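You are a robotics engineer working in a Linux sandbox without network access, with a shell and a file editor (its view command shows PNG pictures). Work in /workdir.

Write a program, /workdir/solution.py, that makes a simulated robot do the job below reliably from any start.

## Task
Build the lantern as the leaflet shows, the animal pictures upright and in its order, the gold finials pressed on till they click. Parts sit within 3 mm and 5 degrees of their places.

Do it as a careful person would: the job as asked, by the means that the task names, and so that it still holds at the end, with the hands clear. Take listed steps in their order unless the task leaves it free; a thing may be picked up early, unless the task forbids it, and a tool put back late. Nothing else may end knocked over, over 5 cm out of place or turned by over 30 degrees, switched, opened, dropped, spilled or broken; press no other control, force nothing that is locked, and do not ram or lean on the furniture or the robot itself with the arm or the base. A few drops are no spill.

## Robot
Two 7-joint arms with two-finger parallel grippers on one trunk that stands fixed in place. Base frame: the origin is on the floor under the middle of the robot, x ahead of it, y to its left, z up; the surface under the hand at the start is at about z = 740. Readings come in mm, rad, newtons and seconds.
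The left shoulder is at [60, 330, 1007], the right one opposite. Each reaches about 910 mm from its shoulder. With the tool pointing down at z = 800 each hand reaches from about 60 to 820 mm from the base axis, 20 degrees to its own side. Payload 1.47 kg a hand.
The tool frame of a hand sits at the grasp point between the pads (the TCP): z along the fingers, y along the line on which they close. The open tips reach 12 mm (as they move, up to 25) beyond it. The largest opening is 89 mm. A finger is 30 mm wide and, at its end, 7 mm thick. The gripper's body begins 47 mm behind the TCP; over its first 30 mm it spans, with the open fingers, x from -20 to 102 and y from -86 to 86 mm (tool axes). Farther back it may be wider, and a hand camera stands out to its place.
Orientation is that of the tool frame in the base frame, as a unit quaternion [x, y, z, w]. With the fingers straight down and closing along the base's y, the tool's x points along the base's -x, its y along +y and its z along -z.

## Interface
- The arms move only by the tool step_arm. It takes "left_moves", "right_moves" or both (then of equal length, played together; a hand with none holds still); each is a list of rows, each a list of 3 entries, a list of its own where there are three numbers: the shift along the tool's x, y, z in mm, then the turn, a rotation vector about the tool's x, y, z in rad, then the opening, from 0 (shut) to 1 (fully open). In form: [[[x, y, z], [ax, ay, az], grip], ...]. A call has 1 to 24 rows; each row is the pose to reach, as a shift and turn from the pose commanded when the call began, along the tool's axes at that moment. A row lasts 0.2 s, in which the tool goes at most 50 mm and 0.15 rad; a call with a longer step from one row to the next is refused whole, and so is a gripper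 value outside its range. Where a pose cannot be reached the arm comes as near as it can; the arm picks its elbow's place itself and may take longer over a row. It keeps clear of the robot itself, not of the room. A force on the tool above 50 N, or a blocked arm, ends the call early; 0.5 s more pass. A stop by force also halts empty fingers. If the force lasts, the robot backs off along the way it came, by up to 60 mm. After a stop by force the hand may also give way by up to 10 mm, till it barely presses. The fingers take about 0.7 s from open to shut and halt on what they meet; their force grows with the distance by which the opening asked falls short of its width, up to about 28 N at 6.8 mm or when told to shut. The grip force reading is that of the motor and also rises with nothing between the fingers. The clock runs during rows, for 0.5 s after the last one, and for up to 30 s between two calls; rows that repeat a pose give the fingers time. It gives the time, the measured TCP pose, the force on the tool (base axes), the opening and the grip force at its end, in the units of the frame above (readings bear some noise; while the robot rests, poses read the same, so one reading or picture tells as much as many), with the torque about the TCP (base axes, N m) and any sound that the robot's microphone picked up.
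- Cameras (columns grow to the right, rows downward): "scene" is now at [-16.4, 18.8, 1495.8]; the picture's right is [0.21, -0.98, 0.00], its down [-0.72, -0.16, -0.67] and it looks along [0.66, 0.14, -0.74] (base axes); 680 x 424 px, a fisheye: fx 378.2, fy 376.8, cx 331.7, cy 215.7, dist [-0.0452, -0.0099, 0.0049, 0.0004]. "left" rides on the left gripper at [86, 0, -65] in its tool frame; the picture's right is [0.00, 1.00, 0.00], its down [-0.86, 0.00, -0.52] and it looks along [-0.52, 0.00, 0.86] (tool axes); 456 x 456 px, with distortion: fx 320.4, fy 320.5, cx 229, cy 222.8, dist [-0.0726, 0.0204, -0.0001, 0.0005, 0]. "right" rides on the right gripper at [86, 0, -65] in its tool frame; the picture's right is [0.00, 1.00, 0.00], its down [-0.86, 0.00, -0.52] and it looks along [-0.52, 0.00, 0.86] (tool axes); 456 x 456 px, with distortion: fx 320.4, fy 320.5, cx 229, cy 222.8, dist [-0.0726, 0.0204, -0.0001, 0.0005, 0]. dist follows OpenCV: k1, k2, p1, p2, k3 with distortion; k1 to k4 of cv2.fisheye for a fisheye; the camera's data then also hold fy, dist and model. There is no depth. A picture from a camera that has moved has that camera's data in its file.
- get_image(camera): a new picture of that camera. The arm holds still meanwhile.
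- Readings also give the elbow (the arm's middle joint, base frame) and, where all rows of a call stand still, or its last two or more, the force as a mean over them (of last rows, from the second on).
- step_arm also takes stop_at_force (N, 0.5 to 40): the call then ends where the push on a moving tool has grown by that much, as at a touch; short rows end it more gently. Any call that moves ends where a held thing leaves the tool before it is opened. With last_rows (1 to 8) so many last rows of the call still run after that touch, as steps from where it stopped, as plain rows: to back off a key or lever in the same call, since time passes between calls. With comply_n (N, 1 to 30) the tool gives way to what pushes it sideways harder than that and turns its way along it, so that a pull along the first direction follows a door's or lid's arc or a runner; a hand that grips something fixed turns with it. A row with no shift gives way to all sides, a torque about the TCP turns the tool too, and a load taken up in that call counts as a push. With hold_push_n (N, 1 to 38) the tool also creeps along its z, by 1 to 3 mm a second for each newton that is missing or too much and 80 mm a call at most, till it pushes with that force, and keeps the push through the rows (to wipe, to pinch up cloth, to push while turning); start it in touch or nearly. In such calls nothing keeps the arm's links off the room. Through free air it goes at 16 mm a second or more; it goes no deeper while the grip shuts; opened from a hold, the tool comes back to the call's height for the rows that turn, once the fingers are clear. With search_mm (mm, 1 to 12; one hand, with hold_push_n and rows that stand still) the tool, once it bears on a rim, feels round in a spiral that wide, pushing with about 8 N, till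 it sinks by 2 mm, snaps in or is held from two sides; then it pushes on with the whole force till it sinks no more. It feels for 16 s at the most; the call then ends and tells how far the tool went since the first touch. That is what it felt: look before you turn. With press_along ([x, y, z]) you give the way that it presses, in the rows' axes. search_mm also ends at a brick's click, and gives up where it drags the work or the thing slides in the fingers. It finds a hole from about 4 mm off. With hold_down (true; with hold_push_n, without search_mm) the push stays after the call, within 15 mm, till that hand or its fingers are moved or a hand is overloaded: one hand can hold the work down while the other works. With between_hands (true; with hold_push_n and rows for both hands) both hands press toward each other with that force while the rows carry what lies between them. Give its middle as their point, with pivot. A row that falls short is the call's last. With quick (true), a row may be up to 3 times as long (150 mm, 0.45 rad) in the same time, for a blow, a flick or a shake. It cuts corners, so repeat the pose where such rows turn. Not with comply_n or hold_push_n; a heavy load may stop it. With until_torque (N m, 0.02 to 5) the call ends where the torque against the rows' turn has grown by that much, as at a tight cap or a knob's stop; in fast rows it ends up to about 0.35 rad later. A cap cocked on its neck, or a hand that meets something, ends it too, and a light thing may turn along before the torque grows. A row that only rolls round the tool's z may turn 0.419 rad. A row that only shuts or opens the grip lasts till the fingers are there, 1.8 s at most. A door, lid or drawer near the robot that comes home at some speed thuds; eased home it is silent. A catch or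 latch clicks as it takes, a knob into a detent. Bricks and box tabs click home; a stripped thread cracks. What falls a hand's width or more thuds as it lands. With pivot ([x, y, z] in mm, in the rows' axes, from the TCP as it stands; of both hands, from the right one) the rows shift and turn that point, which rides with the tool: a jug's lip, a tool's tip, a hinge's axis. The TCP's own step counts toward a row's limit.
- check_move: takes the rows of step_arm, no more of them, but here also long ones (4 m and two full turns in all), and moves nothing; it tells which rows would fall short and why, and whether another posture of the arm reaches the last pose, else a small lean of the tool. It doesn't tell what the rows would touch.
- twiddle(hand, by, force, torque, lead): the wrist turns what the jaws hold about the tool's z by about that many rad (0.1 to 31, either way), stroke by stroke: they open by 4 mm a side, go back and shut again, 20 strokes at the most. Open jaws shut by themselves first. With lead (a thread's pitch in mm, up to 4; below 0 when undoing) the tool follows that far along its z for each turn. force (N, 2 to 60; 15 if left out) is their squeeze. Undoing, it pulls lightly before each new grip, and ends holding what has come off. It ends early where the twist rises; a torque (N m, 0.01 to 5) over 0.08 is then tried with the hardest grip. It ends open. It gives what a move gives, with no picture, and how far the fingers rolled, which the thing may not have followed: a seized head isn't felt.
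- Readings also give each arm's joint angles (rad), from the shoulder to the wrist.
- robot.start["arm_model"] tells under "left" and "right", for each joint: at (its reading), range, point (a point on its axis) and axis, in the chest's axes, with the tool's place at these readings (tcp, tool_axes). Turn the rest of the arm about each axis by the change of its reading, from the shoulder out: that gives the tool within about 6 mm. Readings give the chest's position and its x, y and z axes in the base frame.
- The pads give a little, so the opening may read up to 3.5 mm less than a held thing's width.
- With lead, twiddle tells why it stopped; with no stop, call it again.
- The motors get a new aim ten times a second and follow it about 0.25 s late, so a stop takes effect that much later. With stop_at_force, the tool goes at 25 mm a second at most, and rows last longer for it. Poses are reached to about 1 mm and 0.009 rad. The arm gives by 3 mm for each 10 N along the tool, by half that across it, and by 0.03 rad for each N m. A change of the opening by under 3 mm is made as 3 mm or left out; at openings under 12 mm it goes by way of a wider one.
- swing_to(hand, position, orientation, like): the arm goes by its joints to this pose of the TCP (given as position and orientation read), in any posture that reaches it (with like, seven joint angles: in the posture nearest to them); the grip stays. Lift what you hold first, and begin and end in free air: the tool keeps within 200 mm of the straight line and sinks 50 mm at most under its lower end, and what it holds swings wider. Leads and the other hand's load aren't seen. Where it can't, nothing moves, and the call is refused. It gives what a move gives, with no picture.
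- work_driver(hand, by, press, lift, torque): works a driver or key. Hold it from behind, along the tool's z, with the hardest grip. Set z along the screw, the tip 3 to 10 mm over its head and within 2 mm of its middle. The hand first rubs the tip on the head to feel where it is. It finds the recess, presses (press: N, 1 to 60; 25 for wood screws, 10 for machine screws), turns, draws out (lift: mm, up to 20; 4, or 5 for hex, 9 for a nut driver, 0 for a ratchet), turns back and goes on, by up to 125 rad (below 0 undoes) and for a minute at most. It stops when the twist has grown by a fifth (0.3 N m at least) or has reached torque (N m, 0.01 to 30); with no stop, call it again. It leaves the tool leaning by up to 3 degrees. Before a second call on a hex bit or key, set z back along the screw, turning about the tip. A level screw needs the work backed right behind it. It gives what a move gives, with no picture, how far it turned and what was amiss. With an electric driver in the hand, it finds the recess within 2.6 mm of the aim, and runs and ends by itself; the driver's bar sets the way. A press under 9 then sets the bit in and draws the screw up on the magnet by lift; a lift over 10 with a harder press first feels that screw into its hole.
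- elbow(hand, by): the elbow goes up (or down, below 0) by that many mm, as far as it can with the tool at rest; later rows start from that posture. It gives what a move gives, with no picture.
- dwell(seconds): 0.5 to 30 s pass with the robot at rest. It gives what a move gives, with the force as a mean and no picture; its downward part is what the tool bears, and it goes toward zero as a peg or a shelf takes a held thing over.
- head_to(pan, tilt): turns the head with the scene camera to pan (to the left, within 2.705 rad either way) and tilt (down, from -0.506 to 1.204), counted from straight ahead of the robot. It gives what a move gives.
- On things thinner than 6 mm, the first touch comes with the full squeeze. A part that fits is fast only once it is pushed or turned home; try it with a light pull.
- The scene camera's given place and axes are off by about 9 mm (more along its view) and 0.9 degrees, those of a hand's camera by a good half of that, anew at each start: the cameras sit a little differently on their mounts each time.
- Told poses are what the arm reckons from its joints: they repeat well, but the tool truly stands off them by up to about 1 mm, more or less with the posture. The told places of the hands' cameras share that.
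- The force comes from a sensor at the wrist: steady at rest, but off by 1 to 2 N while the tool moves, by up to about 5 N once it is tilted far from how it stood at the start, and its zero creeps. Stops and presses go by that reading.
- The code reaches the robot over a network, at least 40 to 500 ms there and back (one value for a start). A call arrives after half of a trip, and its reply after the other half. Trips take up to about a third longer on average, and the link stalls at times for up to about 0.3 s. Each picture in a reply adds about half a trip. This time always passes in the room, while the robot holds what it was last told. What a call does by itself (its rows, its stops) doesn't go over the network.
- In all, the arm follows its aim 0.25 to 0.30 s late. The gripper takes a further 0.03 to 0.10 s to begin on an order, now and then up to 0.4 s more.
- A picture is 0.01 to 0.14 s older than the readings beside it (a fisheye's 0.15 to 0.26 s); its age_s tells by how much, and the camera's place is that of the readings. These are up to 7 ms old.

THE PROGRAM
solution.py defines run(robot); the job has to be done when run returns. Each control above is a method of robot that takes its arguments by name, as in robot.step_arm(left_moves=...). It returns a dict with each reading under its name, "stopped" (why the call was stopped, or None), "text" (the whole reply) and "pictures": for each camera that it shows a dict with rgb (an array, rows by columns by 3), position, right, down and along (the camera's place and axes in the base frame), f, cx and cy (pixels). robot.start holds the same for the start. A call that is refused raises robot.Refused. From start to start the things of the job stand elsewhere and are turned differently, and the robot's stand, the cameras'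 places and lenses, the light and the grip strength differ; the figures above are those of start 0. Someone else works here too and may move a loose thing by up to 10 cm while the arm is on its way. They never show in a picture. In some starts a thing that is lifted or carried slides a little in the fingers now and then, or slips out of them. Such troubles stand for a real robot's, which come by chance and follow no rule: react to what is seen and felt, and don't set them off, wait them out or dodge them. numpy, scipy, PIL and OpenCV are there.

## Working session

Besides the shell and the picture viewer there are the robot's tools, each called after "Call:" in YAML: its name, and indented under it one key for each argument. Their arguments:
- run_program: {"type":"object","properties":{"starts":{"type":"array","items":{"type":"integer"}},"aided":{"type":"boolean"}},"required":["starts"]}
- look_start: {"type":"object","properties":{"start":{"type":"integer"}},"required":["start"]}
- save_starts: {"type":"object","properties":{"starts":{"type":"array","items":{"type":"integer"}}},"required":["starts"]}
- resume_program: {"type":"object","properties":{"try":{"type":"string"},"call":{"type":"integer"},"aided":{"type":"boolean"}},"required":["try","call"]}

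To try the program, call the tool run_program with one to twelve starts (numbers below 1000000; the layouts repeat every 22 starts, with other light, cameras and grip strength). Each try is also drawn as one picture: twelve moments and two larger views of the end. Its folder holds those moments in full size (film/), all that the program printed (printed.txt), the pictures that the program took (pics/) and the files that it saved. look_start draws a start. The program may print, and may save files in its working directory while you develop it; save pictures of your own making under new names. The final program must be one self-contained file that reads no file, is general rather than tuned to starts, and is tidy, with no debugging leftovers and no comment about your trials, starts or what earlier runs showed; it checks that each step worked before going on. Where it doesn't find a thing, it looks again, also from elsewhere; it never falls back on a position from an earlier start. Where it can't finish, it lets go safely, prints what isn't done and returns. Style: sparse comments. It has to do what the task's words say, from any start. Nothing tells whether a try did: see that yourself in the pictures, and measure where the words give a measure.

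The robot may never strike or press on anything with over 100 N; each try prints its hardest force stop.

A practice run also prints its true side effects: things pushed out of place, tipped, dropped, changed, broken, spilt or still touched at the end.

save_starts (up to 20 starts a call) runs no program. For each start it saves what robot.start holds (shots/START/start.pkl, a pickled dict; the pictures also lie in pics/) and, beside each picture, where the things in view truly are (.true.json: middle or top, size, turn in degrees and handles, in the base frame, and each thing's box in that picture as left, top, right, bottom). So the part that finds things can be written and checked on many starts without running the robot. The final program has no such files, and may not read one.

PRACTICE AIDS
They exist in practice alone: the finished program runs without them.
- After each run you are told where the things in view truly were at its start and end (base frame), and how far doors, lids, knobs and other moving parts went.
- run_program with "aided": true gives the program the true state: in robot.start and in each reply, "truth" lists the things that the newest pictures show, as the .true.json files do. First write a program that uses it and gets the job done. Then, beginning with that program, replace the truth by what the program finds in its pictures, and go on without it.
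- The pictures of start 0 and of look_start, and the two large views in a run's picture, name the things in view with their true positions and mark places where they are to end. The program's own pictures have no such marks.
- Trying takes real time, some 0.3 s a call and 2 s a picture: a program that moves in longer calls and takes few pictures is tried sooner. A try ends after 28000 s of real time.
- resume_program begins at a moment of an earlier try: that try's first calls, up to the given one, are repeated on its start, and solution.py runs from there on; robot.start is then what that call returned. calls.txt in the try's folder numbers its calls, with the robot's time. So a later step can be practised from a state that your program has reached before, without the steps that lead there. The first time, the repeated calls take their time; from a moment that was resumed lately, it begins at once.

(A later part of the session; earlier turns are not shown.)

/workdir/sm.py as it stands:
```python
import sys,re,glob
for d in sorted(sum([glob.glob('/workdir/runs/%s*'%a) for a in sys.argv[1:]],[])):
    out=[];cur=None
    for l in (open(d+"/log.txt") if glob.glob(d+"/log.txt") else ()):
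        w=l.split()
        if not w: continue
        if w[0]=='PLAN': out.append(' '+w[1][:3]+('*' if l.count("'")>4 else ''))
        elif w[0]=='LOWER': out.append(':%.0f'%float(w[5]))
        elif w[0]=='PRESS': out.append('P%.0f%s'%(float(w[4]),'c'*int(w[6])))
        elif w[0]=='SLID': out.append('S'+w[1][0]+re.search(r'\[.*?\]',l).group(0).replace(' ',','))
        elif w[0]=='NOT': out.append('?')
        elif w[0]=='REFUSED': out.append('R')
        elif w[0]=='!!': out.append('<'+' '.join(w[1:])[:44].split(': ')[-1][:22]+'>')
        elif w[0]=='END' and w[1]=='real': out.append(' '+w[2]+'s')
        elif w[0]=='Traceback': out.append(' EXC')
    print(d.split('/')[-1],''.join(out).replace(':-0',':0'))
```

Call:
run_program:
  starts: [11000,11001,11002,11003,11004,11005,11006,11007,11008,11009,11010,11011]

```text
start 11000: the program ran to its end; ended at 1461 s after 716 calls; force stops 0; side effects: none; picture: runs/058_start11000/film.png
truly, at the start (base frame, mm): electric candle middle [666.0, 199.0, 778.0], turned 113.0 degrees; grooved post middle [693.0, 441.0, 828.0], turned -85.0 degrees; grooved post middle [698.0, 391.0, 828.0], turned -85.0 degrees; grooved post middle [702.0, 342.0, 828.0], turned -85.0 degrees; grooved post middle [707.0, 292.0, 828.0], turned -85.0 degrees; rabbit pane middle [625.0, 685.0, 794.0], turned -79.0 degrees; fret rail middle [475.0, -92.0, 751.0], turned 3.0 degrees; dog pane middle [648.0, 568.0, 794.0], turned -79.0 degrees; fret rail middle [477.0, -202.0, 751.0], turned 171.0 degrees; cat pane middle [605.0, -45.0, 794.0], turned -93.0 degrees; fret rail middle [617.0, -308.0, 751.0], turned 125.0 degrees; bear pane middle [599.0, -165.0, 794.0], turned -93.0 degrees; fret rail middle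 [493.0, -8.0, 751.0], turned 175.0 degrees; top frame middle [483.0, 436.0, 761.0], turned -99.0 degrees; lantern roof middle [396.0, 673.0, 770.0], turned 4.0 degrees; gold finial middle [413.0, 271.0, 749.0], turned -57.0 degrees
truly, at the end (base frame, mm): grooved post middle [488.0, 148.0, 830.0], turned -180.0 degrees; grooved post middle [488.0, 252.0, 830.0], turned 180.0 degrees; grooved post middle [592.0, 148.0, 830.0], turned 180.0 degrees; grooved post middle [592.0, 252.0, 830.0], turned 180.0 degrees; rabbit pane middle [488.0, 199.0, 816.0], turned -90.0 degrees; fret rail middle [488.0, 199.0, 875.0], turned 90.0 degrees; top frame middle [539.0, 199.0, 892.0], turned 0.0 degrees; lantern roof middle [540.0, 199.0, 919.0], turned 0.0 degrees; gold finial middle [488.0, 148.0, 910.0], turned -135.0 degrees; gold finial middle [488.0, 252.0, 910.0], turned 108.0 degrees; gold finial middle [592.0, 252.0, 910.0], turned 60.0 degrees; gold finial middle [592.0, 148.0, 910.0], turned -104.0 degrees; frame rest middle [484.0, 436.0, 748.0], turned -99.0 degrees
cat: it went astray
finial: it lies otherwise than it seemed
finial: it lies otherwise than it seemed
roof: it does not go in
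roof: it stands too high
the lantern is built

start 11001: the program ran to its end; ended at 1083 s after 560 calls; force stops 0; side effects: none; picture: runs/058_start11001/film.png
truly, at the start (base frame, mm): electric candle middle [552.0, -326.0, 778.0], turned 57.0 degrees; grooved post middle [727.0, 304.0, 828.0], turned -105.0 degrees; grooved post middle [714.0, 256.0, 828.0], turned -105.0 degrees; grooved post middle [700.0, 208.0, 828.0], turned -105.0 degrees; grooved post middle [687.0, 160.0, 828.0], turned -105.0 degrees; rabbit pane middle [640.0, 612.0, 794.0], turned -93.0 degrees; fret rail middle [464.0, -51.0, 751.0], turned -131.0 degrees; dog pane middle [634.0, 493.0, 794.0], turned -93.0 degrees; fret rail middle [580.0, -138.0, 751.0], turned -113.0 degrees; cat pane middle [667.0, -152.0, 794.0], turned -86.0 degrees; fret rail middle [751.0, -229.0, 751.0], turned -83.0 degrees; bear pane middle [675.0, -272.0, 794.0], turned -86.0 degrees; fret rail middle [722.0, 29.0, 751.0], turned 145.0 degrees; top frame middle [475.0, 315.0, 761.0], turned -125.0 degrees; lantern roof middle [542.0, 543.0, 770.0], turned -174.0 degrees; gold finial middle [369.0, -54.0, 749.0], turned 16.0 degrees
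truly, at the end (base frame, mm): grooved post middle [488.0, 48.0, 830.0], turned -180.0 degrees; grooved post middle [488.0, 152.0, 830.0], turned -180.0 degrees; grooved post middle [592.0, 48.0, 830.0], turned 180.0 degrees; grooved post middle [592.0, 152.0, 830.0], turned -180.0 degrees; rabbit pane middle [488.0, 100.0, 816.0], turned -90.0 degrees; fret rail middle [488.0, 100.0, 875.0], turned 90.0 degrees; top frame middle [540.0, 100.0, 892.0], turned 180.0 degrees; lantern roof middle [541.0, 99.0, 919.0], turned 180.0 degrees; gold finial middle [592.0, 152.0, 910.0], turned 29.0 degrees; gold finial middle [488.0, 152.0, 910.0], turned 136.0 degrees; gold finial middle [488.0, 48.0, 910.0], turned -152.0 degrees; gold finial middle [592.0, 48.0, 910.0], turned -90.0 degrees
the lantern is built

start 11002: the program ran to its end; ended at 1443 s after 701 calls; force stops 0; side effects: none; picture: runs/058_start11002/film.png
truly, at the start (base frame, mm): electric candle middle [532.0, -170.0, 778.0], turned -104.0 degrees; grooved post middle [674.0, 440.0, 828.0], turned -76.0 degrees; grooved post middle [687.0, 392.0, 828.0], turned -76.0 degrees; grooved post middle [699.0, 343.0, 828.0], turned -76.0 degrees; grooved post middle [711.0, 295.0, 828.0], turned -76.0 degrees; rabbit pane middle [621.0, 714.0, 794.0], turned -77.0 degrees; fret rail middle [383.0, -38.0, 751.0], turned 113.0 degrees; dog pane middle [649.0, 597.0, 794.0], turned -77.0 degrees; fret rail middle [353.0, -155.0, 751.0], turned -93.0 degrees; cat pane middle [628.0, -46.0, 794.0], turned -78.0 degrees; fret rail middle [520.0, 14.0, 751.0], turned 178.0 degrees; bear pane middle [652.0, -164.0, 794.0], turned -78.0 degrees; fret rail middle [737.0, 72.0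, 751.0], turned -86.0 degrees; top frame middle [548.0, 392.0, 761.0], turned -87.0 degrees; lantern roof middle [457.0, 577.0, 770.0], turned 60.0 degrees; gold finial middle [748.0, -111.0, 749.0], turned -165.0 degrees
truly, at the end (base frame, mm): grooved post middle [488.0, 148.0, 830.0], turned 180.0 degrees; grooved post middle [488.0, 252.0, 830.0], turned -180.0 degrees; grooved post middle [592.0, 148.0, 830.0], turned 180.0 degrees; grooved post middle [592.0, 252.0, 830.0], turned 180.0 degrees; rabbit pane middle [488.0, 200.0, 816.0], turned -90.0 degrees; dog pane middle [541.0, 148.0, 816.0], turned 0.0 degrees; cat pane middle [592.0, 200.0, 816.0], turned 90.0 degrees; fret rail middle [488.0, 200.0, 875.0], turned -90.0 degrees; top frame middle [540.0, 200.0, 892.0], turned 0.0 degrees; lantern roof middle [540.0, 200.0, 920.0], turned 0.0 degrees; gold finial middle [592.0, 148.0, 910.0], turned -73.0 degrees; gold finial middle [592.0, 252.0, 910.0], turned 46.0 degrees; gold finial middle [488.0, 252.0, 910.0], turned -119.0 degrees; gold finial middle [488.0, 148.0, 910.0], turned -92.0 degrees
rail: it went astray
rail: the fingers missed it
rail: it went astray
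finial: it lies otherwise than it seemed
finial: it went astray
finial: no grip reaches it
finial: no grip reaches it
finial: it lies otherwise than it seemed
the lantern is built

start 11003: the program ran to its end; ended at 1232 s after 612 calls; force stops 0; side effects: none; picture: runs/058_start11003/film.png
truly, at the start (base frame, mm): electric candle middle [311.0, -202.0, 778.0], turned -8.0 degrees; grooved post middle [698.0, 324.0, 828.0], turned -90.0 degrees; grooved post middle [697.0, 274.0, 828.0], turned -90.0 degrees; grooved post middle [697.0, 224.0, 828.0], turned -90.0 degrees; grooved post middle [697.0, 174.0, 828.0], turned -90.0 degrees; rabbit pane middle [651.0, 586.0, 794.0], turned -103.0 degrees; fret rail middle [374.0, -22.0, 751.0], turned 80.0 degrees; dog pane middle [624.0, 469.0, 794.0], turned -103.0 degrees; fret rail middle [418.0, -210.0, 751.0], turned -98.0 degrees; cat pane middle [724.0, -166.0, 794.0], turned -86.0 degrees; fret rail middle [473.0, -47.0, 751.0], turned 38.0 degrees; bear pane middle [731.0, -286.0, 794.0], turned -86.0 degrees; fret rail middle [588.0, -76.0, 751.0], turned -84.0 degrees; top frame middle [477.0, 298.0, 761.0], turned -75.0 degrees; lantern roof middle [457.0, 465.0, 770.0], turned 166.0 degrees; gold finial middle [661.0, 109.0, 749.0], turned -121.0 degrees
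truly, at the end (base frame, mm): grooved post middle [488.0, 48.0, 830.0], turned 180.0 degrees; grooved post middle [488.0, 152.0, 830.0], turned 180.0 degrees; grooved post middle [592.0, 48.0, 830.0], turned 180.0 degrees; grooved post middle [592.0, 152.0, 830.0], turned 180.0 degrees; rabbit pane middle [488.0, 100.0, 816.0], turned -90.0 degrees; fret rail middle [488.0, 100.0, 875.0], turned -90.0 degrees; cat pane middle [592.0, 100.0, 816.0], turned -90.0 degrees; top frame middle [540.0, 100.0, 892.0], turned 180.0 degrees; lantern roof middle [540.0, 99.0, 919.0], turned 90.0 degrees; gold finial middle [488.0, 152.0, 910.0], turned 119.0 degrees; gold finial middle [592.0, 48.0, 910.0], turned -74.0 degrees; gold finial middle [488.0, 48.0, 910.0], turned -120.0 degrees; gold finial middle [592.0, 152.0, 910.0], turned 59.0 degrees
finial: it lies otherwise than it seemed
the lantern is built

start 11004: the program ran to its end; ended at 1397 s after 645 calls; force stops 0; side effects: none; picture: runs/058_start11004/film.png
truly, at the start (base frame, mm): electric candle middle [613.0, 51.0, 778.0], turned 92.0 degrees; grooved post middle [685.0, 442.0, 828.0], turned -90.0 degrees; grooved post middle [685.0, 392.0, 828.0], turned -90.0 degrees; grooved post middle [686.0, 342.0, 828.0], turned -90.0 degrees; grooved post middle [686.0, 292.0, 828.0], turned -90.0 degrees; rabbit pane middle [643.0, 670.0, 794.0], turned -90.0 degrees; fret rail middle [711.0, 176.0, 751.0], turned -35.0 degrees; dog pane middle [643.0, 550.0, 794.0], turned -90.0 degrees; fret rail middle [352.0, -140.0, 751.0], turned 83.0 degrees; cat pane middle [658.0, -83.0, 794.0], turned -85.0 degrees; fret rail middle [448.0, 8.0, 751.0], turned 107.0 degrees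; bear pane middle [669.0, -202.0, 794.0], turned -85.0 degrees; fret rail middle [518.0, -16.0, 751.0], turned -110.0 degrees; top frame middle [513.0, 432.0, 761.0], turned -82.0 degrees; lantern roof middle [479.0, 588.0, 770.0], turned 60.0 degrees; gold finial middle [535.0, -124.0, 749.0], turned 42.0 degrees
truly, at the end (base frame, mm): grooved post middle [488.0, 148.0, 830.0], turned 180.0 degrees; grooved post middle [488.0, 252.0, 830.0], turned 180.0 degrees; grooved post middle [593.0, 148.0, 830.0], turned -180.0 degrees; grooved post middle [592.0, 252.0, 830.0], turned 180.0 degrees; rabbit pane middle [488.0, 200.0, 816.0], turned -90.0 degrees; cat pane middle [592.0, 200.0, 816.0], turned -90.0 degrees; fret rail middle [488.0, 200.0, 875.0], turned 90.0 degrees; top frame middle [540.0, 200.0, 892.0], turned 0.0 degrees; lantern roof middle [540.0, 200.0, 920.0], turned 0.0 degrees; gold finial middle [488.0, 252.0, 910.0], turned 134.0 degrees; gold finial middle [593.0, 147.0, 910.0], turned -88.0 degrees; gold finial middle [592.0, 252.0, 910.0], turned 60.0 degrees; gold finial middle [488.0, 148.0, 910.0], turned -148.0 degrees; frame rest middle [513.0, 432.0, 748.0], turned -82.0 degrees
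rabbit: it went astray
finial: it lies otherwise than it seemed
finial: it lies otherwise than it seemed
roof: it went astray
the lantern is built

start 11005: the program ran to its end; ended at 1300 s after 649 calls; force stops 0; side effects: none; picture: runs/058_start11005/film.png
truly, at the start (base frame, mm): electric candle middle [701.0, 12.0, 778.0], turned 86.0 degrees; grooved post middle [705.0, 256.0, 828.0], turned -93.0 degrees; grooved post middle [703.0, 206.0, 828.0], turned -93.0 degrees; grooved post middle [700.0, 156.0, 828.0], turned -93.0 degrees; grooved post middle [698.0, 106.0, 828.0], turned -93.0 degrees; rabbit pane middle [615.0, 505.0, 794.0], turned -83.0 degrees; fret rail middle [292.0, -292.0, 751.0], turned -124.0 degrees; dog pane middle [630.0, 386.0, 794.0], turned -83.0 degrees; fret rail middle [581.0, -96.0, 751.0], turned -69.0 degrees; cat pane middle [718.0, -185.0, 794.0], turned -94.0 degrees; fret rail middle [386.0, 7.0, 751.0], turned 109.0 degrees; bear pane middle [710.0, -305.0, 794.0], turned -94.0 degrees; fret rail middle [520.0, -183.0, 751.0], turned -154.0 degrees; top frame middle [535.0, 236.0, 761.0], turned -94.0 degrees; lantern roof middle [389.0, 457.0, 770.0], turned -167.0 degrees; gold finial middle [326.0, 163.0, 749.0], turned -36.0 degrees
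truly, at the end (base frame, mm): grooved post middle [488.0, -2.0, 830.0], turned -180.0 degrees; grooved post middle [488.0, 102.0, 830.0], turned -180.0 degrees; grooved post middle [592.0, -2.0, 830.0], turned -180.0 degrees; grooved post middle [592.0, 102.0, 830.0], turned -179.0 degrees; rabbit pane middle [488.0, 50.0, 816.0], turned -90.0 degrees; fret rail middle [488.0, 50.0, 875.0], turned -90.0 degrees; top frame middle [540.0, 50.0, 892.0], turned 0.0 degrees; lantern roof middle [540.0, 50.0, 920.0], turned -180.0 degrees; gold finial middle [592.0, 102.0, 910.0], turned 60.0 degrees; gold finial middle [488.0, 102.0, 910.0], turned 124.0 degrees; gold finial middle [488.0, -2.0, 910.0], turned -135.0 degrees; gold finial middle [593.0, -2.0, 910.0], turned 30.0 degrees
finial: it lies otherwise than it seemed
finial: it went astray
finial: it lies otherwise than it seemed
the lantern is built

start 11006: the program ran to its end; ended at 1270 s after 646 calls; force stops 0; side effects: none; picture: runs/058_start11006/film.png
truly, at the start (base frame, mm): electric candle middle [616.0, 11.0, 778.0], turned 173.0 degrees; grooved post middle [687.0, 397.0, 828.0], turned -95.0 degrees; grooved post middle [683.0, 348.0, 828.0], turned -95.0 degrees; grooved post middle [678.0, 298.0, 828.0], turned -95.0 degrees; grooved post middle [673.0, 248.0, 828.0], turned -95.0 degrees; rabbit pane middle [618.0, 637.0, 794.0], turned -88.0 degrees; fret rail middle [614.0, -350.0, 751.0], turned -16.0 degrees; dog pane middle [621.0, 517.0, 794.0], turned -88.0 degrees; fret rail middle [487.0, -113.0, 751.0], turned -100.0 degrees; cat pane middle [703.0, -67.0, 794.0], turned -97.0 degrees; fret rail middle [427.0, -38.0, 751.0], turned -61.0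 degrees; bear pane middle [688.0, -186.0, 794.0], turned -97.0 degrees; fret rail middle [510.0, -205.0, 751.0], turned -147.0 degrees; top frame middle [445.0, 362.0, 761.0], turned -117.0 degrees; lantern roof middle [526.0, 591.0, 770.0], turned -76.0 degrees; gold finial middle [538.0, 29.0, 749.0], turned -121.0 degrees
truly, at the end (base frame, mm): grooved post middle [488.0, 98.0, 830.0], turned 180.0 degrees; grooved post middle [488.0, 202.0, 830.0], turned -180.0 degrees; grooved post middle [592.0, 98.0, 830.0], turned 180.0 degrees; grooved post middle [592.0, 202.0, 830.0], turned -180.0 degrees; rabbit pane middle [488.0, 150.0, 816.0], turned -90.0 degrees; fret rail middle [488.0, 150.0, 875.0], turned -90.0 degrees; top frame middle [540.0, 150.0, 892.0], turned 0.0 degrees; lantern roof middle [540.0, 150.0, 920.0], turned -90.0 degrees; gold finial middle [488.0, 202.0, 910.0], turned 148.0 degrees; gold finial middle [488.0, 98.0, 910.0], turned -132.0 degrees; gold finial middle [593.0, 202.0, 910.0], turned 60.0 degrees; gold finial middle [592.0, 98.0, 910.0], turned -106.0 degrees; frame rest middle [445.0, 361.0, 748.0], turned -117.0 degrees
rail: the fingers missed it
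rail: it went astray
finial: it lies otherwise than it seemed
finial: it lies otherwise than it seemed
finial: it lies otherwise than it seemed
the lantern is built

start 11007: the program ran to its end; ended at 1311 s after 633 calls; force stops 0; side effects: none; picture: runs/058_start11007/film.png
truly, at the start (base frame, mm): electric candle middle [598.0, 5.0, 778.0], turned 122.0 degrees; grooved post middle [671.0, 368.0, 828.0], turned -87.0 degrees; grooved post middle [674.0, 318.0, 828.0], turned -87.0 degrees; grooved post middle [677.0, 268.0, 828.0], turned -87.0 degrees; grooved post middle [680.0, 218.0, 828.0], turned -87.0 degrees; rabbit pane middle [656.0, 607.0, 794.0], turned -96.0 degrees; fret rail middle [393.0, 16.0, 751.0], turned 24.0 degrees; dog pane middle [644.0, 487.0, 794.0], turned -96.0 degrees; fret rail middle [727.0, -108.0, 751.0], turned -82.0 degrees; cat pane middle [638.0, -101.0, 794.0], turned -99.0 degrees; fret rail middle [719.0, 120.0, 751.0], turned -157.0 degrees; bear pane middle [618.0, -219.0, 794.0], turned -99.0 degrees; fret rail middle [462.0, -126.0, 751.0], turned -30.0 degrees; top frame middle [454.0, 351.0, 761.0], turned -104.0 degrees; lantern roof middle [411.0, 573.0, 770.0], turned 148.0 degrees; gold finial middle [758.0, 58.0, 749.0], turned 45.0 degrees
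truly, at the end (base frame, mm): grooved post middle [488.0, 98.0, 830.0], turned 180.0 degrees; grooved post middle [488.0, 202.0, 830.0], turned 180.0 degrees; grooved post middle [592.0, 98.0, 830.0], turned -180.0 degrees; grooved post middle [592.0, 202.0, 830.0], turned -180.0 degrees; rabbit pane middle [488.0, 149.0, 816.0], turned -90.0 degrees; fret rail middle [488.0, 150.0, 875.0], turned 90.0 degrees; top frame middle [540.0, 150.0, 892.0], turned -180.0 degrees; lantern roof middle [540.0, 150.0, 920.0], turned 90.0 degrees; gold finial middle [488.0, 98.0, 910.0], turned -135.0 degrees; gold finial middle [488.0, 202.0, 910.0], turned 117.0 degrees; gold finial middle [592.0, 98.0, 910.0], turned -105.0 degrees; gold finial middle [592.0, 202.0, 910.0], turned 31.0 degrees; frame rest middle [454.0, 351.0, 748.0], turned -105.0 degrees
cat: it went astray
finial: it lies otherwise than it seemed
finial: it lies otherwise than it seemed
the lantern is built

start 11008: the program ran to its end; ended at 1207 s after 615 calls; force stops 0; side effects: none; picture: runs/058_start11008/film.png
truly, at the start (base frame, mm): electric candle middle [726.0, -118.0, 778.0], turned 12.0 degrees; grooved post middle [726.0, 393.0, 828.0], turned -105.0 degrees; grooved post middle [713.0, 345.0, 828.0], turned -105.0 degrees; grooved post middle [700.0, 296.0, 828.0], turned -105.0 degrees; grooved post middle [687.0, 248.0, 828.0], turned -105.0 degrees; rabbit pane middle [636.0, 629.0, 794.0], turned -81.0 degrees; fret rail middle [802.0, -184.0, 751.0], turned 72.0 degrees; dog pane middle [654.0, 510.0, 794.0], turned -81.0 degrees; fret rail middle [581.0, -246.0, 751.0], turned 179.0 degrees; cat pane middle [647.0, -31.0, 794.0], turned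 -104.0 degrees; fret rail middle [354.0, 135.0, 751.0], turned -94.0 degrees; bear pane middle [617.0, -147.0, 794.0], turned -104.0 degrees; fret rail middle [487.0, -204.0, 751.0], turned 106.0 degrees; top frame middle [526.0, 350.0, 761.0], turned -108.0 degrees; lantern roof middle [507.0, 515.0, 770.0], turned 167.0 degrees; gold finial middle [501.0, -310.0, 749.0], turned 44.0 degrees
truly, at the end (base frame, mm): grooved post middle [488.0, 98.0, 830.0], turned 179.0 degrees; grooved post middle [488.0, 202.0, 830.0], turned -180.0 degrees; grooved post middle [592.0, 98.0, 830.0], turned 180.0 degrees; grooved post middle [592.0, 202.0, 830.0], turned 180.0 degrees; rabbit pane middle [488.0, 150.0, 816.0], turned -90.0 degrees; fret rail middle [488.0, 150.0, 875.0], turned -90.0 degrees; cat pane middle [592.0, 150.0, 816.0], turned 90.0 degrees; top frame middle [540.0, 150.0, 892.0], turned 180.0 degrees; lantern roof middle [539.0, 151.0, 920.0], turned 89.0 degrees; gold finial middle [488.0, 98.0, 910.0], turned -92.0 degrees; gold finial middle [488.0, 202.0, 910.0], turned 150.0 degrees; gold finial middle [592.0, 98.0, 910.0], turned -105.0 degrees; gold finial middle [592.0, 202.0, 910.0], turned 61.0 degrees
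finial: it lies otherwise than it seemed
finial: it lies otherwise than it seemed
finial: it had to be fetched out to get a better grip
the lantern is built

start 11009: the program ran to its end; ended at 1237 s after 655 calls; force stops 0; side effects: none; picture: runs/058_start11009/film.png
truly, at the start (base frame, mm): electric candle middle [430.0, -212.0, 778.0], turned -99.0 degrees; grooved post middle [751.0, 362.0, 828.0], turned -97.0 degrees; grooved post middle [745.0, 313.0, 828.0], turned -97.0 degrees; grooved post middle [740.0, 263.0, 828.0], turned -97.0 degrees; grooved post middle [734.0, 214.0, 828.0], turned -97.0 degrees; rabbit pane middle [660.0, 641.0, 794.0], turned -93.0 degrees; fret rail middle [571.0, -122.0, 751.0], turned -71.0 degrees; dog pane middle [654.0, 521.0, 794.0], turned -93.0 degrees; fret rail middle [641.0, -155.0, 751.0], turned -89.0 degrees; cat pane middle [731.0, -89.0, 794.0], turned -75.0 degrees; fret rail middle [739.0, 107.0, 751.0], turned -46.0 degrees; bear pane middle [762.0, -205.0, 794.0], turned -75.0 degrees; fret rail middle [524.0, -182.0, 751.0], turned 92.0 degrees; top frame middle [501.0, 365.0, 761.0], turned -75.0 degrees; lantern roof middle [408.0, 530.0, 770.0], turned 66.0 degrees; gold finial middle [633.0, -342.0, 749.0], turned -173.0 degrees
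truly, at the end (base frame, mm): grooved post middle [538.0, 98.0, 830.0], turned -90.0 degrees; grooved post middle [538.0, 202.0, 830.0], turned -180.0 degrees; grooved post middle [642.0, 202.0, 830.0], turned -180.0 degrees; grooved post middle [642.0, 98.0, 830.0], turned -180.0 degrees; rabbit pane middle [538.0, 150.0, 816.0], turned -90.0 degrees; fret rail middle [538.0, 149.0, 875.0], turned 90.0 degrees; top frame middle [590.0, 150.0, 892.0], turned 0.0 degrees; lantern roof middle [591.0, 150.0, 920.0], turned 0.0 degrees; gold finial middle [538.0, 202.0, 910.0], turned 120.0 degrees; gold finial middle [538.0, 98.0, 910.0], turned -137.0 degrees; gold finial middle [642.0, 98.0, 910.0], turned -91.0 degrees; gold finial middle [642.0, 202.0, 910.0], turned 73.0 degrees
candle: no room for the left arm
finial: it lies otherwise than it seemed
finial: it lies otherwise than it seemed
finial: it lies otherwise than it seemed
the lantern is built

start 11010: the program ran to its end; ended at 1241 s after 679 calls; force stops 0; side effects: none; picture: runs/058_start11010/film.png
truly, at the start (base frame, mm): electric candle middle [529.0, 25.0, 778.0], turned -8.0 degrees; grooved post middle [680.0, 435.0, 828.0], turned -90.0 degrees; grooved post middle [680.0, 385.0, 828.0], turned -90.0 degrees; grooved post middle [680.0, 335.0, 828.0], turned -90.0 degrees; grooved post middle [680.0, 285.0, 828.0], turned -90.0 degrees; rabbit pane middle [634.0, 707.0, 794.0], turned -81.0 degrees; fret rail middle [378.0, -4.0, 751.0], turned 72.0 degrees; dog pane middle [652.0, 589.0, 794.0], turned -81.0 degrees; fret rail middle [385.0, -113.0, 751.0], turned -27.0 degrees; cat pane middle [697.0, -60.0, 794.0], turned -90.0 degrees; fret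 rail middle [683.0, 71.0, 751.0], turned 68.0 degrees; bear pane middle [698.0, -180.0, 794.0], turned -90.0 degrees; fret rail middle [475.0, -29.0, 751.0], turned 166.0 degrees; top frame middle [446.0, 401.0, 761.0], turned -83.0 degrees; lantern roof middle [797.0, 344.0, 770.0], turned 161.0 degrees; gold finial middle [562.0, -176.0, 749.0], turned 58.0 degrees
truly, at the end (base frame, mm): grooved post middle [488.0, 148.0, 830.0], turned 180.0 degrees; grooved post middle [488.0, 252.0, 830.0], turned -180.0 degrees; grooved post middle [592.0, 148.0, 830.0], turned 180.0 degrees; rabbit pane middle [488.0, 200.0, 816.0], turned -90.0 degrees; dog pane middle [541.0, 147.0, 816.0], turned 0.0 degrees; fret rail middle [488.0, 200.0, 875.0], turned 90.0 degrees; top frame middle [540.0, 200.0, 892.0], turned 0.0 degrees; lantern roof middle [539.0, 200.0, 920.0], turned -180.0 degrees; gold finial middle [592.0, 148.0, 910.0], turned 73.0 degrees; gold finial middle [592.0, 252.0, 910.0], turned 28.0 degrees; gold finial middle [488.0, 252.0, 910.0], turned 152.0 degrees; gold finial middle [488.0, 148.0, 910.0], turned -90.0 degrees; frame rest middle [446.0, 401.0, 748.0], turned -83.0 degrees
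frame: it went astray
finial: it went astray
finial: it lies otherwise than it seemed
finial: it lies otherwise than it seemed
the lantern is built

start 11011: the program ran to its end; ended at 1314 s after 661 calls; force stops 0; side effects: none; picture: runs/058_start11011/film.png
truly, at the start (base frame, mm): electric candle middle [750.0, 160.0, 778.0], turned 81.0 degrees; grooved post middle [750.0, 387.0, 828.0], turned -95.0 degrees; grooved post middle [746.0, 337.0, 828.0], turned -95.0 degrees; grooved post middle [742.0, 287.0, 828.0], turned -95.0 degrees; grooved post middle [738.0, 238.0, 828.0], turned -95.0 degrees; rabbit pane middle [678.0, 645.0, 794.0], turned -82.0 degrees; fret rail middle [817.0, -236.0, 751.0], turned 142.0 degrees; dog pane middle [694.0, 526.0, 794.0], turned -82.0 degrees; fret rail middle [483.0, -258.0, 751.0], turned -27.0 degrees; cat pane middle [704.0, -122.0, 794.0], turned -105.0 degrees; fret rail middle [789.0, -46.0, 751.0], turned 66.0 degrees; bear pane middle [672.0, -238.0, 794.0], turned -105.0 degrees; fret rail middle [491.0, -42.0, 751.0], turned 126.0 degrees; top frame middle [483.0, 347.0, 761.0], turned -84.0 degrees; lantern roof middle [577.0, 478.0, 770.0], turned 89.0 degrees; gold finial middle [711.0, 93.0, 749.0], turned 168.0 degrees
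truly, at the end (base frame, mm): grooved post middle [538.0, 98.0, 830.0], turned -91.0 degrees; grooved post middle [538.0, 202.0, 830.0], turned 180.0 degrees; grooved post middle [642.0, 202.0, 830.0], turned 180.0 degrees; grooved post middle [642.0, 98.0, 830.0], turned -90.0 degrees; rabbit pane middle [538.0, 149.0, 816.0], turned -89.0 degrees; fret rail middle [538.0, 149.0, 875.0], turned 90.0 degrees; top frame middle [590.0, 150.0, 892.0], turned 0.0 degrees; lantern roof middle [590.0, 150.0, 920.0], turned 90.0 degrees; gold finial middle [538.0, 98.0, 910.0], turned -153.0 degrees; gold finial middle [538.0, 202.0, 910.0], turned 117.0 degrees; gold finial middle [642.0, 202.0, 910.0], turned 75.0 degrees; gold finial middle [642.0, 98.0, 910.0], turned -106.0 degrees
the lantern is built
```

```bash
cd /workdir; cat /tmp/t8.out | tail -6; python3 sm.py 058 | cut -c1-520; grep -n "PLAN roof" -A200 runs/058_start11000/log.txt | grep -v "swing\|step_\|MISSED\|look" | cut -c1-160 | uniq | head -60
```

```text
16 (539,99) 88s rai r2:7|fin r5:6|fin r0:0>l5:2|fin r3:1>r2:4|fin r9:1>l5:2
17 (540,50) 56s fin r7:1>l5:2
18 (540,100) 385s !!rail: no room for the left arm|fin r2:5|fin l0:0>l5:2
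19 (539,50) 358s !!rail: no room for the left arm|fin l1:0>l5:2|fin r0:0>r5:2
20 (540,99) 87s fin l0:0>l5:2
21 (539,150) 92s fin l5:6|fin l1:0>r2:4|fin l1:0>l5:2
058_start11000  can:-1 pos:15 pos:0 pos:15SF[11.7,19.,]:14 pos:0 rab:0 dog:0 cat<it went astray> cat:5P-1 bea:0 rai:0 rai:0 rai:0 rai:0 fra:0 fin:1P-0c fin*<it lies otherwise than> fin*:0:1P-0c fin*:0:2P-0c fin*<it lies otherwise than> fin:15:15:7:15:6:7:13:15:6:6:15:6:6P-0c roo:7SF[3.,3.]:7:7:6:7:7:8:8:6:5:7:6:6:7:8:6:7:7:5:7<it does not go in> roo:6ST[3.2,2.9]?P5<it stands too high> roo:1<the lantern is built> 2104s
058_start11001  can:0 pos:0 pos:14SF[13.,,17.3]:0 pos:-1 pos:15 rab:0 dog:0 cat:0 bea:0 rai:-1 rai:0 rai:0 rai:0 fra:0 fin:1P-1c fin:1P-1c fin:1P-0c fin*:0:2P-0c roo:1<the lantern is built> 1482s
058_start11002  can:0 pos:0 pos:14 pos:15 pos:2 rab:0 dog:0 cat:2 bea:1 rai:0 rai<it went astray> rai:3P-1 rai:0 rai<the fingers missed it> rai<it went astray> rai:0 fra:0 fin:2P-0c fin*<it lies otherwise than> fin:1P-1c fin*:0:3P-1c fin*<it went astray><no grip reaches it><no grip reaches it> fin*<it lies otherwise than> fin*:0:1P-1c roo:1<the lantern is built> 1891s
058_start11003  can:0 pos:0 pos:14 pos:14 pos:0 rab:0 dog:0 cat:0 bea:0 rai:0 rai:0 rai:0 rai:0 fra:0 fin<it lies otherwise than> fin:1P-1c fin*:0:2P-1c fin*:0:1P-0c fin*:0:2P-0c roo:0<the lantern is built> 1649s
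058_start11004  can:-1 pos:14 pos:15SF[13.7,18.3]:15 pos:15SF[17.8,20.7]:-1 pos:17SF[17.4,19.,]:19:2 rab<it went astray> rab:0 dog:0 cat:0 bea*:1 rai:0 rai:0 rai:0 rai:0 fra:5P-1 fin:1P-0c fin*:0:3P-1c fin*<it lies otherwise than> fin:1P-1c fin*<it lies otherwise than> fin:2P-1c roo<it went astray> roo:1<the lantern is built> 1875s
058_start11005  can:0 pos:16SF[15.5,18.3]:14 pos:0 pos:0 pos:2 rab:5P-1 dog:0 cat:0 bea:4P-1 rai:2 rai:0 rai:0 rai:0 fra:0 fin<it lies otherwise than> fin:1P-0c fin:2P-1c fin*<it went astray> fin*<it lies otherwise than> fin*:0:1P-0c fin*:0:2P-0c roo:1<the lantern is built> 1732s
058_start11006  can:0 pos:15 pos:0 pos:0 pos:1 rab:1 dog:0 cat:0 bea:0 rai<the fingers missed it> rai:0 rai:0 rai:23:23:0 rai<it went astray> rai:0 fra:0 fin:1P-1c fin<it lies otherwise than> fin*:0:1P-1c fin*:0:2P-1c fin*<it lies otherwise than> fin<it lies otherwise than> fin*:0:3P-1c roo:1<the lantern is built> 1696s
058_start11007  can:0 pos:0 pos:-1 pos:15 pos:0 rab:0 dog:0 cat<it went astray> cat:-6P-0 bea:0 rai:0 rai:0 rai:1 rai:0 fra:0 fin*:0:2P-0c fin*:0:2P-0c fin*<it lies otherwise than> fin:1P-0c fin*<it lies otherwise than> fin*:1:1P-0c roo:-1<the lantern is built> 1696s
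058_start11008  can:0 pos:14 pos:14 pos:15 pos:0 rab:0 dog:0 cat:0 bea:0 rai:23:0 rai:0 rai:0 rai:0 fra:0 fin<it lies otherwise than> fin*:0:0P-1c fin:2P-1c finR:0P-0c fin*<it lies otherwise than> fin*:0<it had to be fetched o> fin*:0:1P-1c roo:1<the lantern is built> 1652s
058_start11009  can<no room for the left a> can:0 pos:0 pos:0 pos:14 pos:15SF[15.9,30.8]:16 rab:0 dog:0 cat*:1 bea*R:0 rai:0 rai:23:0 rai:0 rai:0 fra:0 fin<it lies otherwise than> fin:1P-1c fin:2P-1c fin*<it lies otherwise than> fin*:0:1P-0c fin*<it lies otherwise than> fin*:0:1P-0c roo:1<the lantern is built> 1683s
058_start11010  can:0 pos:0 pos:0 pos:15SF[15.3,21.4]:15 pos:15 rab:0 dog:0 cat:0 bea*:-1 rai:0 rai:0 rai:2 rai:0 fra<it went astray> fra:3 fin:2P-0c fin<it went astray> fin<it lies otherwise than> fin:3P-1c fin*<it lies otherwise than> fin*:0:2P-1c fin*:0:2P-1c roo:1<the lantern is built> 1735s
058_start11011  can:0 pos:15SF[16.4,19.7]:0 pos:15SF[14.1,18.5]:15 pos:14 pos:0 rab:0 dog:0 cat*:0 bea*:-1 rai:0 rai:22:0 rai:0 rai:0 fra:0 fin*:0:1P-0c fin*:0:2P-0c fin*:0:2P-1c fin*:0:1P-1c roo:0<the lantern is built> 1768s
730:PLAN roof [395. 673.] -> [539. 201.] ['l0:0.0', 'l0:0.0'] 0s call 617 real 1771
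735- FIT refine roof 0.94 236 moved [ 0.8  0.5 -0.1] deg [ 0.  0. -0.] 
736- FIT refine roof 0.94 235 moved [ 0.2  0.2 -0. ] deg [0. 0. 0.] 
746- LANTERN 0.64 293 [ 1.  -1.   0.2] -0.24 deg -> [540.3 200. ] -0.31
749- LOWER roof from 25 short 6.6 off [ 0.8 -0.1]
751- SLID False [3. 3.] 
755- LOWER roof from 7 short 6.7 off [-0.1  0.5]
759- LOWER roof from 7 short 6.7 off [ 0.8 -0.5]
763- LOWER roof from 7 short 6.4 off [-0.5  0.4]
767- LOWER roof from 6 short 6.8 off [-0.   0.3]
771- LOWER roof from 7 short 6.9 off [1.3 0.8]
775- LOWER roof from 7 short 7.5 off [1.  0.1]
779- LOWER roof from 7 short 7.8 off [1.1 0.4]
783- LOWER roof from 8 short 5.5 off [ 0.3 -0.6]
787- LOWER roof from 5 short 5.3 off [0.7 0.3]
791- LOWER roof from 5 short 7.4 off [0.2 0.2]
795- LOWER roof from 7 short 6.4 off [1.5 0.4]
799- LOWER roof from 6 short 6.5 off [ 0.4 -0.6]
803- LOWER roof from 6 short 6.9 off [0.5 1.1]
807- LOWER roof from 7 short 7.6 off [1.  1.1]
811- LOWER roof from 8 short 5.5 off [ 0.4 -0.3]
815- LOWER roof from 5 short 7.4 off [0.6 0.6]
819- LOWER roof from 7 short 7.0 off [ 0.1 -0.1]
823- LOWER roof from 7 short 5.2 off [ 0.6 -0.4]
827- LOWER roof from 5 short 7.1 off [0.3 0.8]
830-!! roof: it does not go in
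831:PLAN roof [543. 199.] -> [540. 200.] ['l8:0.0', 'l8:0.0'] 0s call 675 real 2008
834- LANTERN 0.61 219 [-0.3 -0.6  0.1] 0.51 deg -> [540.  199.4] 0.19
837- LOWER roof from 24 short 6.3 off [0.7 0.8]
839- SLID True [3.2 2.9] 
844- LANTERN 0.90 216 [-0.1  0.3  0.3] 0.18 deg -> [539.9 199.7] 0.38
845- FIT shows roof 0.34 60 moved [ 0.  -0.8  0.2] deg [-0.2  0.   0.4] 
846- NOT SHOWN
855- PRESS roof left height 5.0 clicks 0
856-!! roof: it stands too high
857:PLAN roof [540. 200.] -> [540. 200.] ['l0:0.0', 'l0:0.0'] 0s call 695 real 2060
861- FIT refine roof 0.57 144 moved [2.7 0.2 0. ] deg [0.  0.  1.5] 
862- FIT refine roof 0.53 140 moved [ 0.1 -0.   0. ] deg [ 0.   0.  -0.1] 
870- LANTERN 0.60 233 [ 0.1 -0.3  0.2] -0.11 deg -> [539.9 199.3] 0.26
874- LOWER roof from 25 short 0.6 off [ 1.6 -0.8]
878- LANTERN 0.90 215 [-0.1  0.2  0.3] -0.07 deg -> [539.9 199.6] 0.19
879- FIT shows roof 0.95 185 moved [-0.2 -0.6  0.6] deg [-0.1 -0.2 -0.2] 
882-!! the lantern is built
883-END real 2104 calls 716
```

View /workdir/runs/058_start11000/film.png

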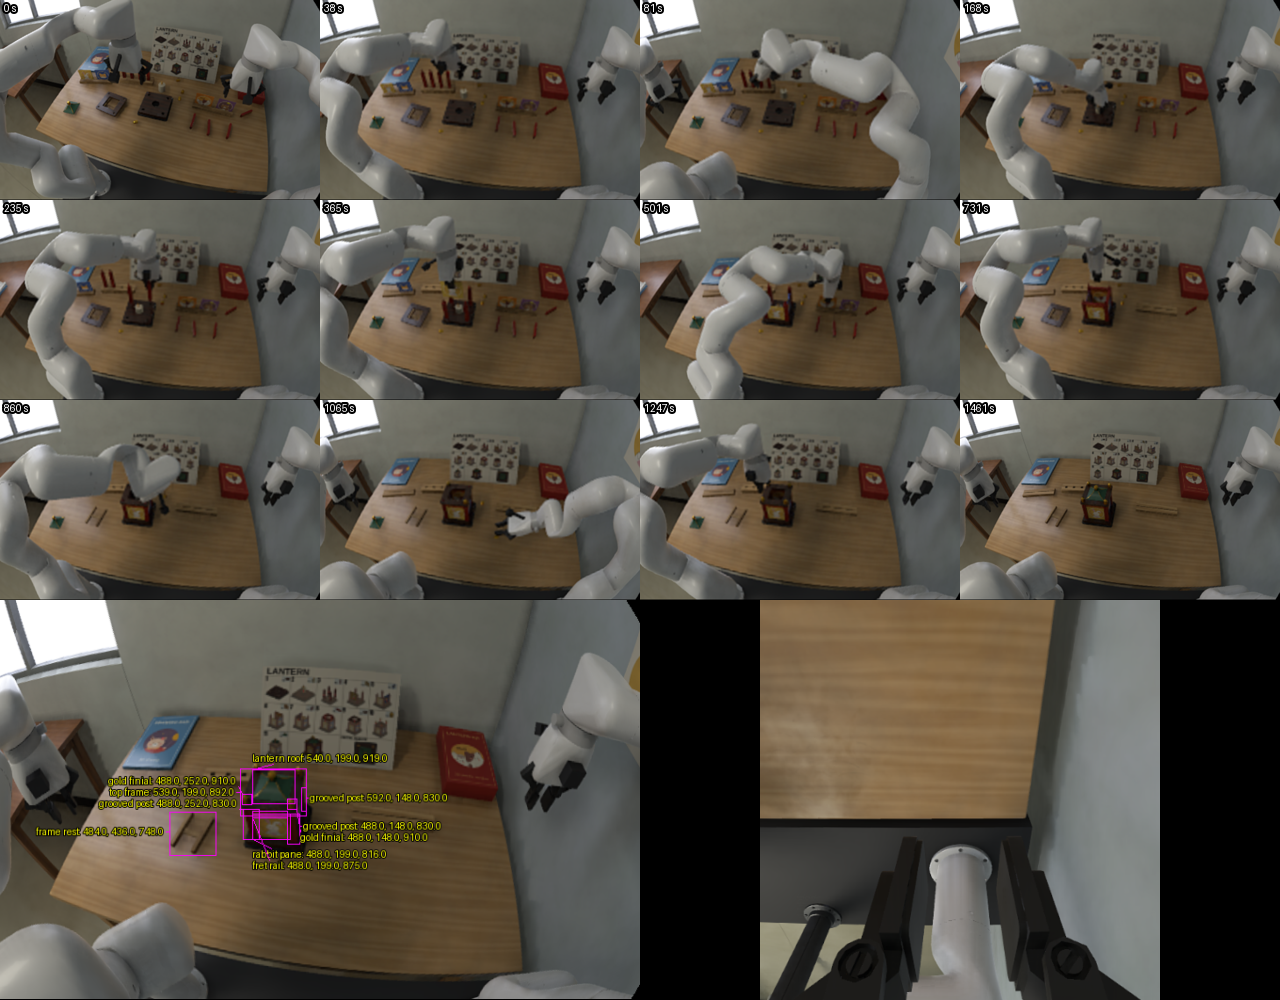

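```bash
cd /workdir && cat mk.sh && ./mk.sh && wc -l solution.py && awk 'length>120{print FILENAME": "FNR": "length}' solution.py; python3 -m pyflakes solution.py 2>&1 | head; ls stage
```

```text
#!/bin/bash
# ./mk.sh [dev]
cd /workdir/stage
cat a_geo.py b_vision.py c_models.py d_arms.py e_world.py f_plan.py g_job.py ${1:+x_dev.py} > /workdir/solution.py
python3 -m py_compile /workdir/solution.py && wc -l /workdir/solution.py
1966 /workdir/solution.py
1966 solution.py
solution.py: 688: 121
solution.py: 1233: 121
python3.13: No module named pyflakes
a_geo.py
b_vision.py
c_models.py
d_arms.py
e1.py
e_world.py
ed.py
emb2.py
embed.py
exp1.py
exp2.py
exp3.py
exp4.py
exp5.py
exp6.py
exp7.py
exph.py
f_plan.py
g_job.py
rp.py
stop.py
sv.py
t1.py
t10.py
t11.py
t12.py
t13.py
t14.py
t15.py
t16.py
t17.py
t18.py
t19.py
t2.py
t20.py
t21.py
t22.py
t23.py
t24.py
t25.py
t26.py
t27.py
t28.py
t29.py
t3.py
t30.py
t31.py
t32.py
t33.py
t34.py
t4.py
t40.py
t41.py
t42.py
t43.py
t5.py
t6.py
t7.py
t8.py
t9.py
x_dev.py
x_resume.py
x_state.py
```

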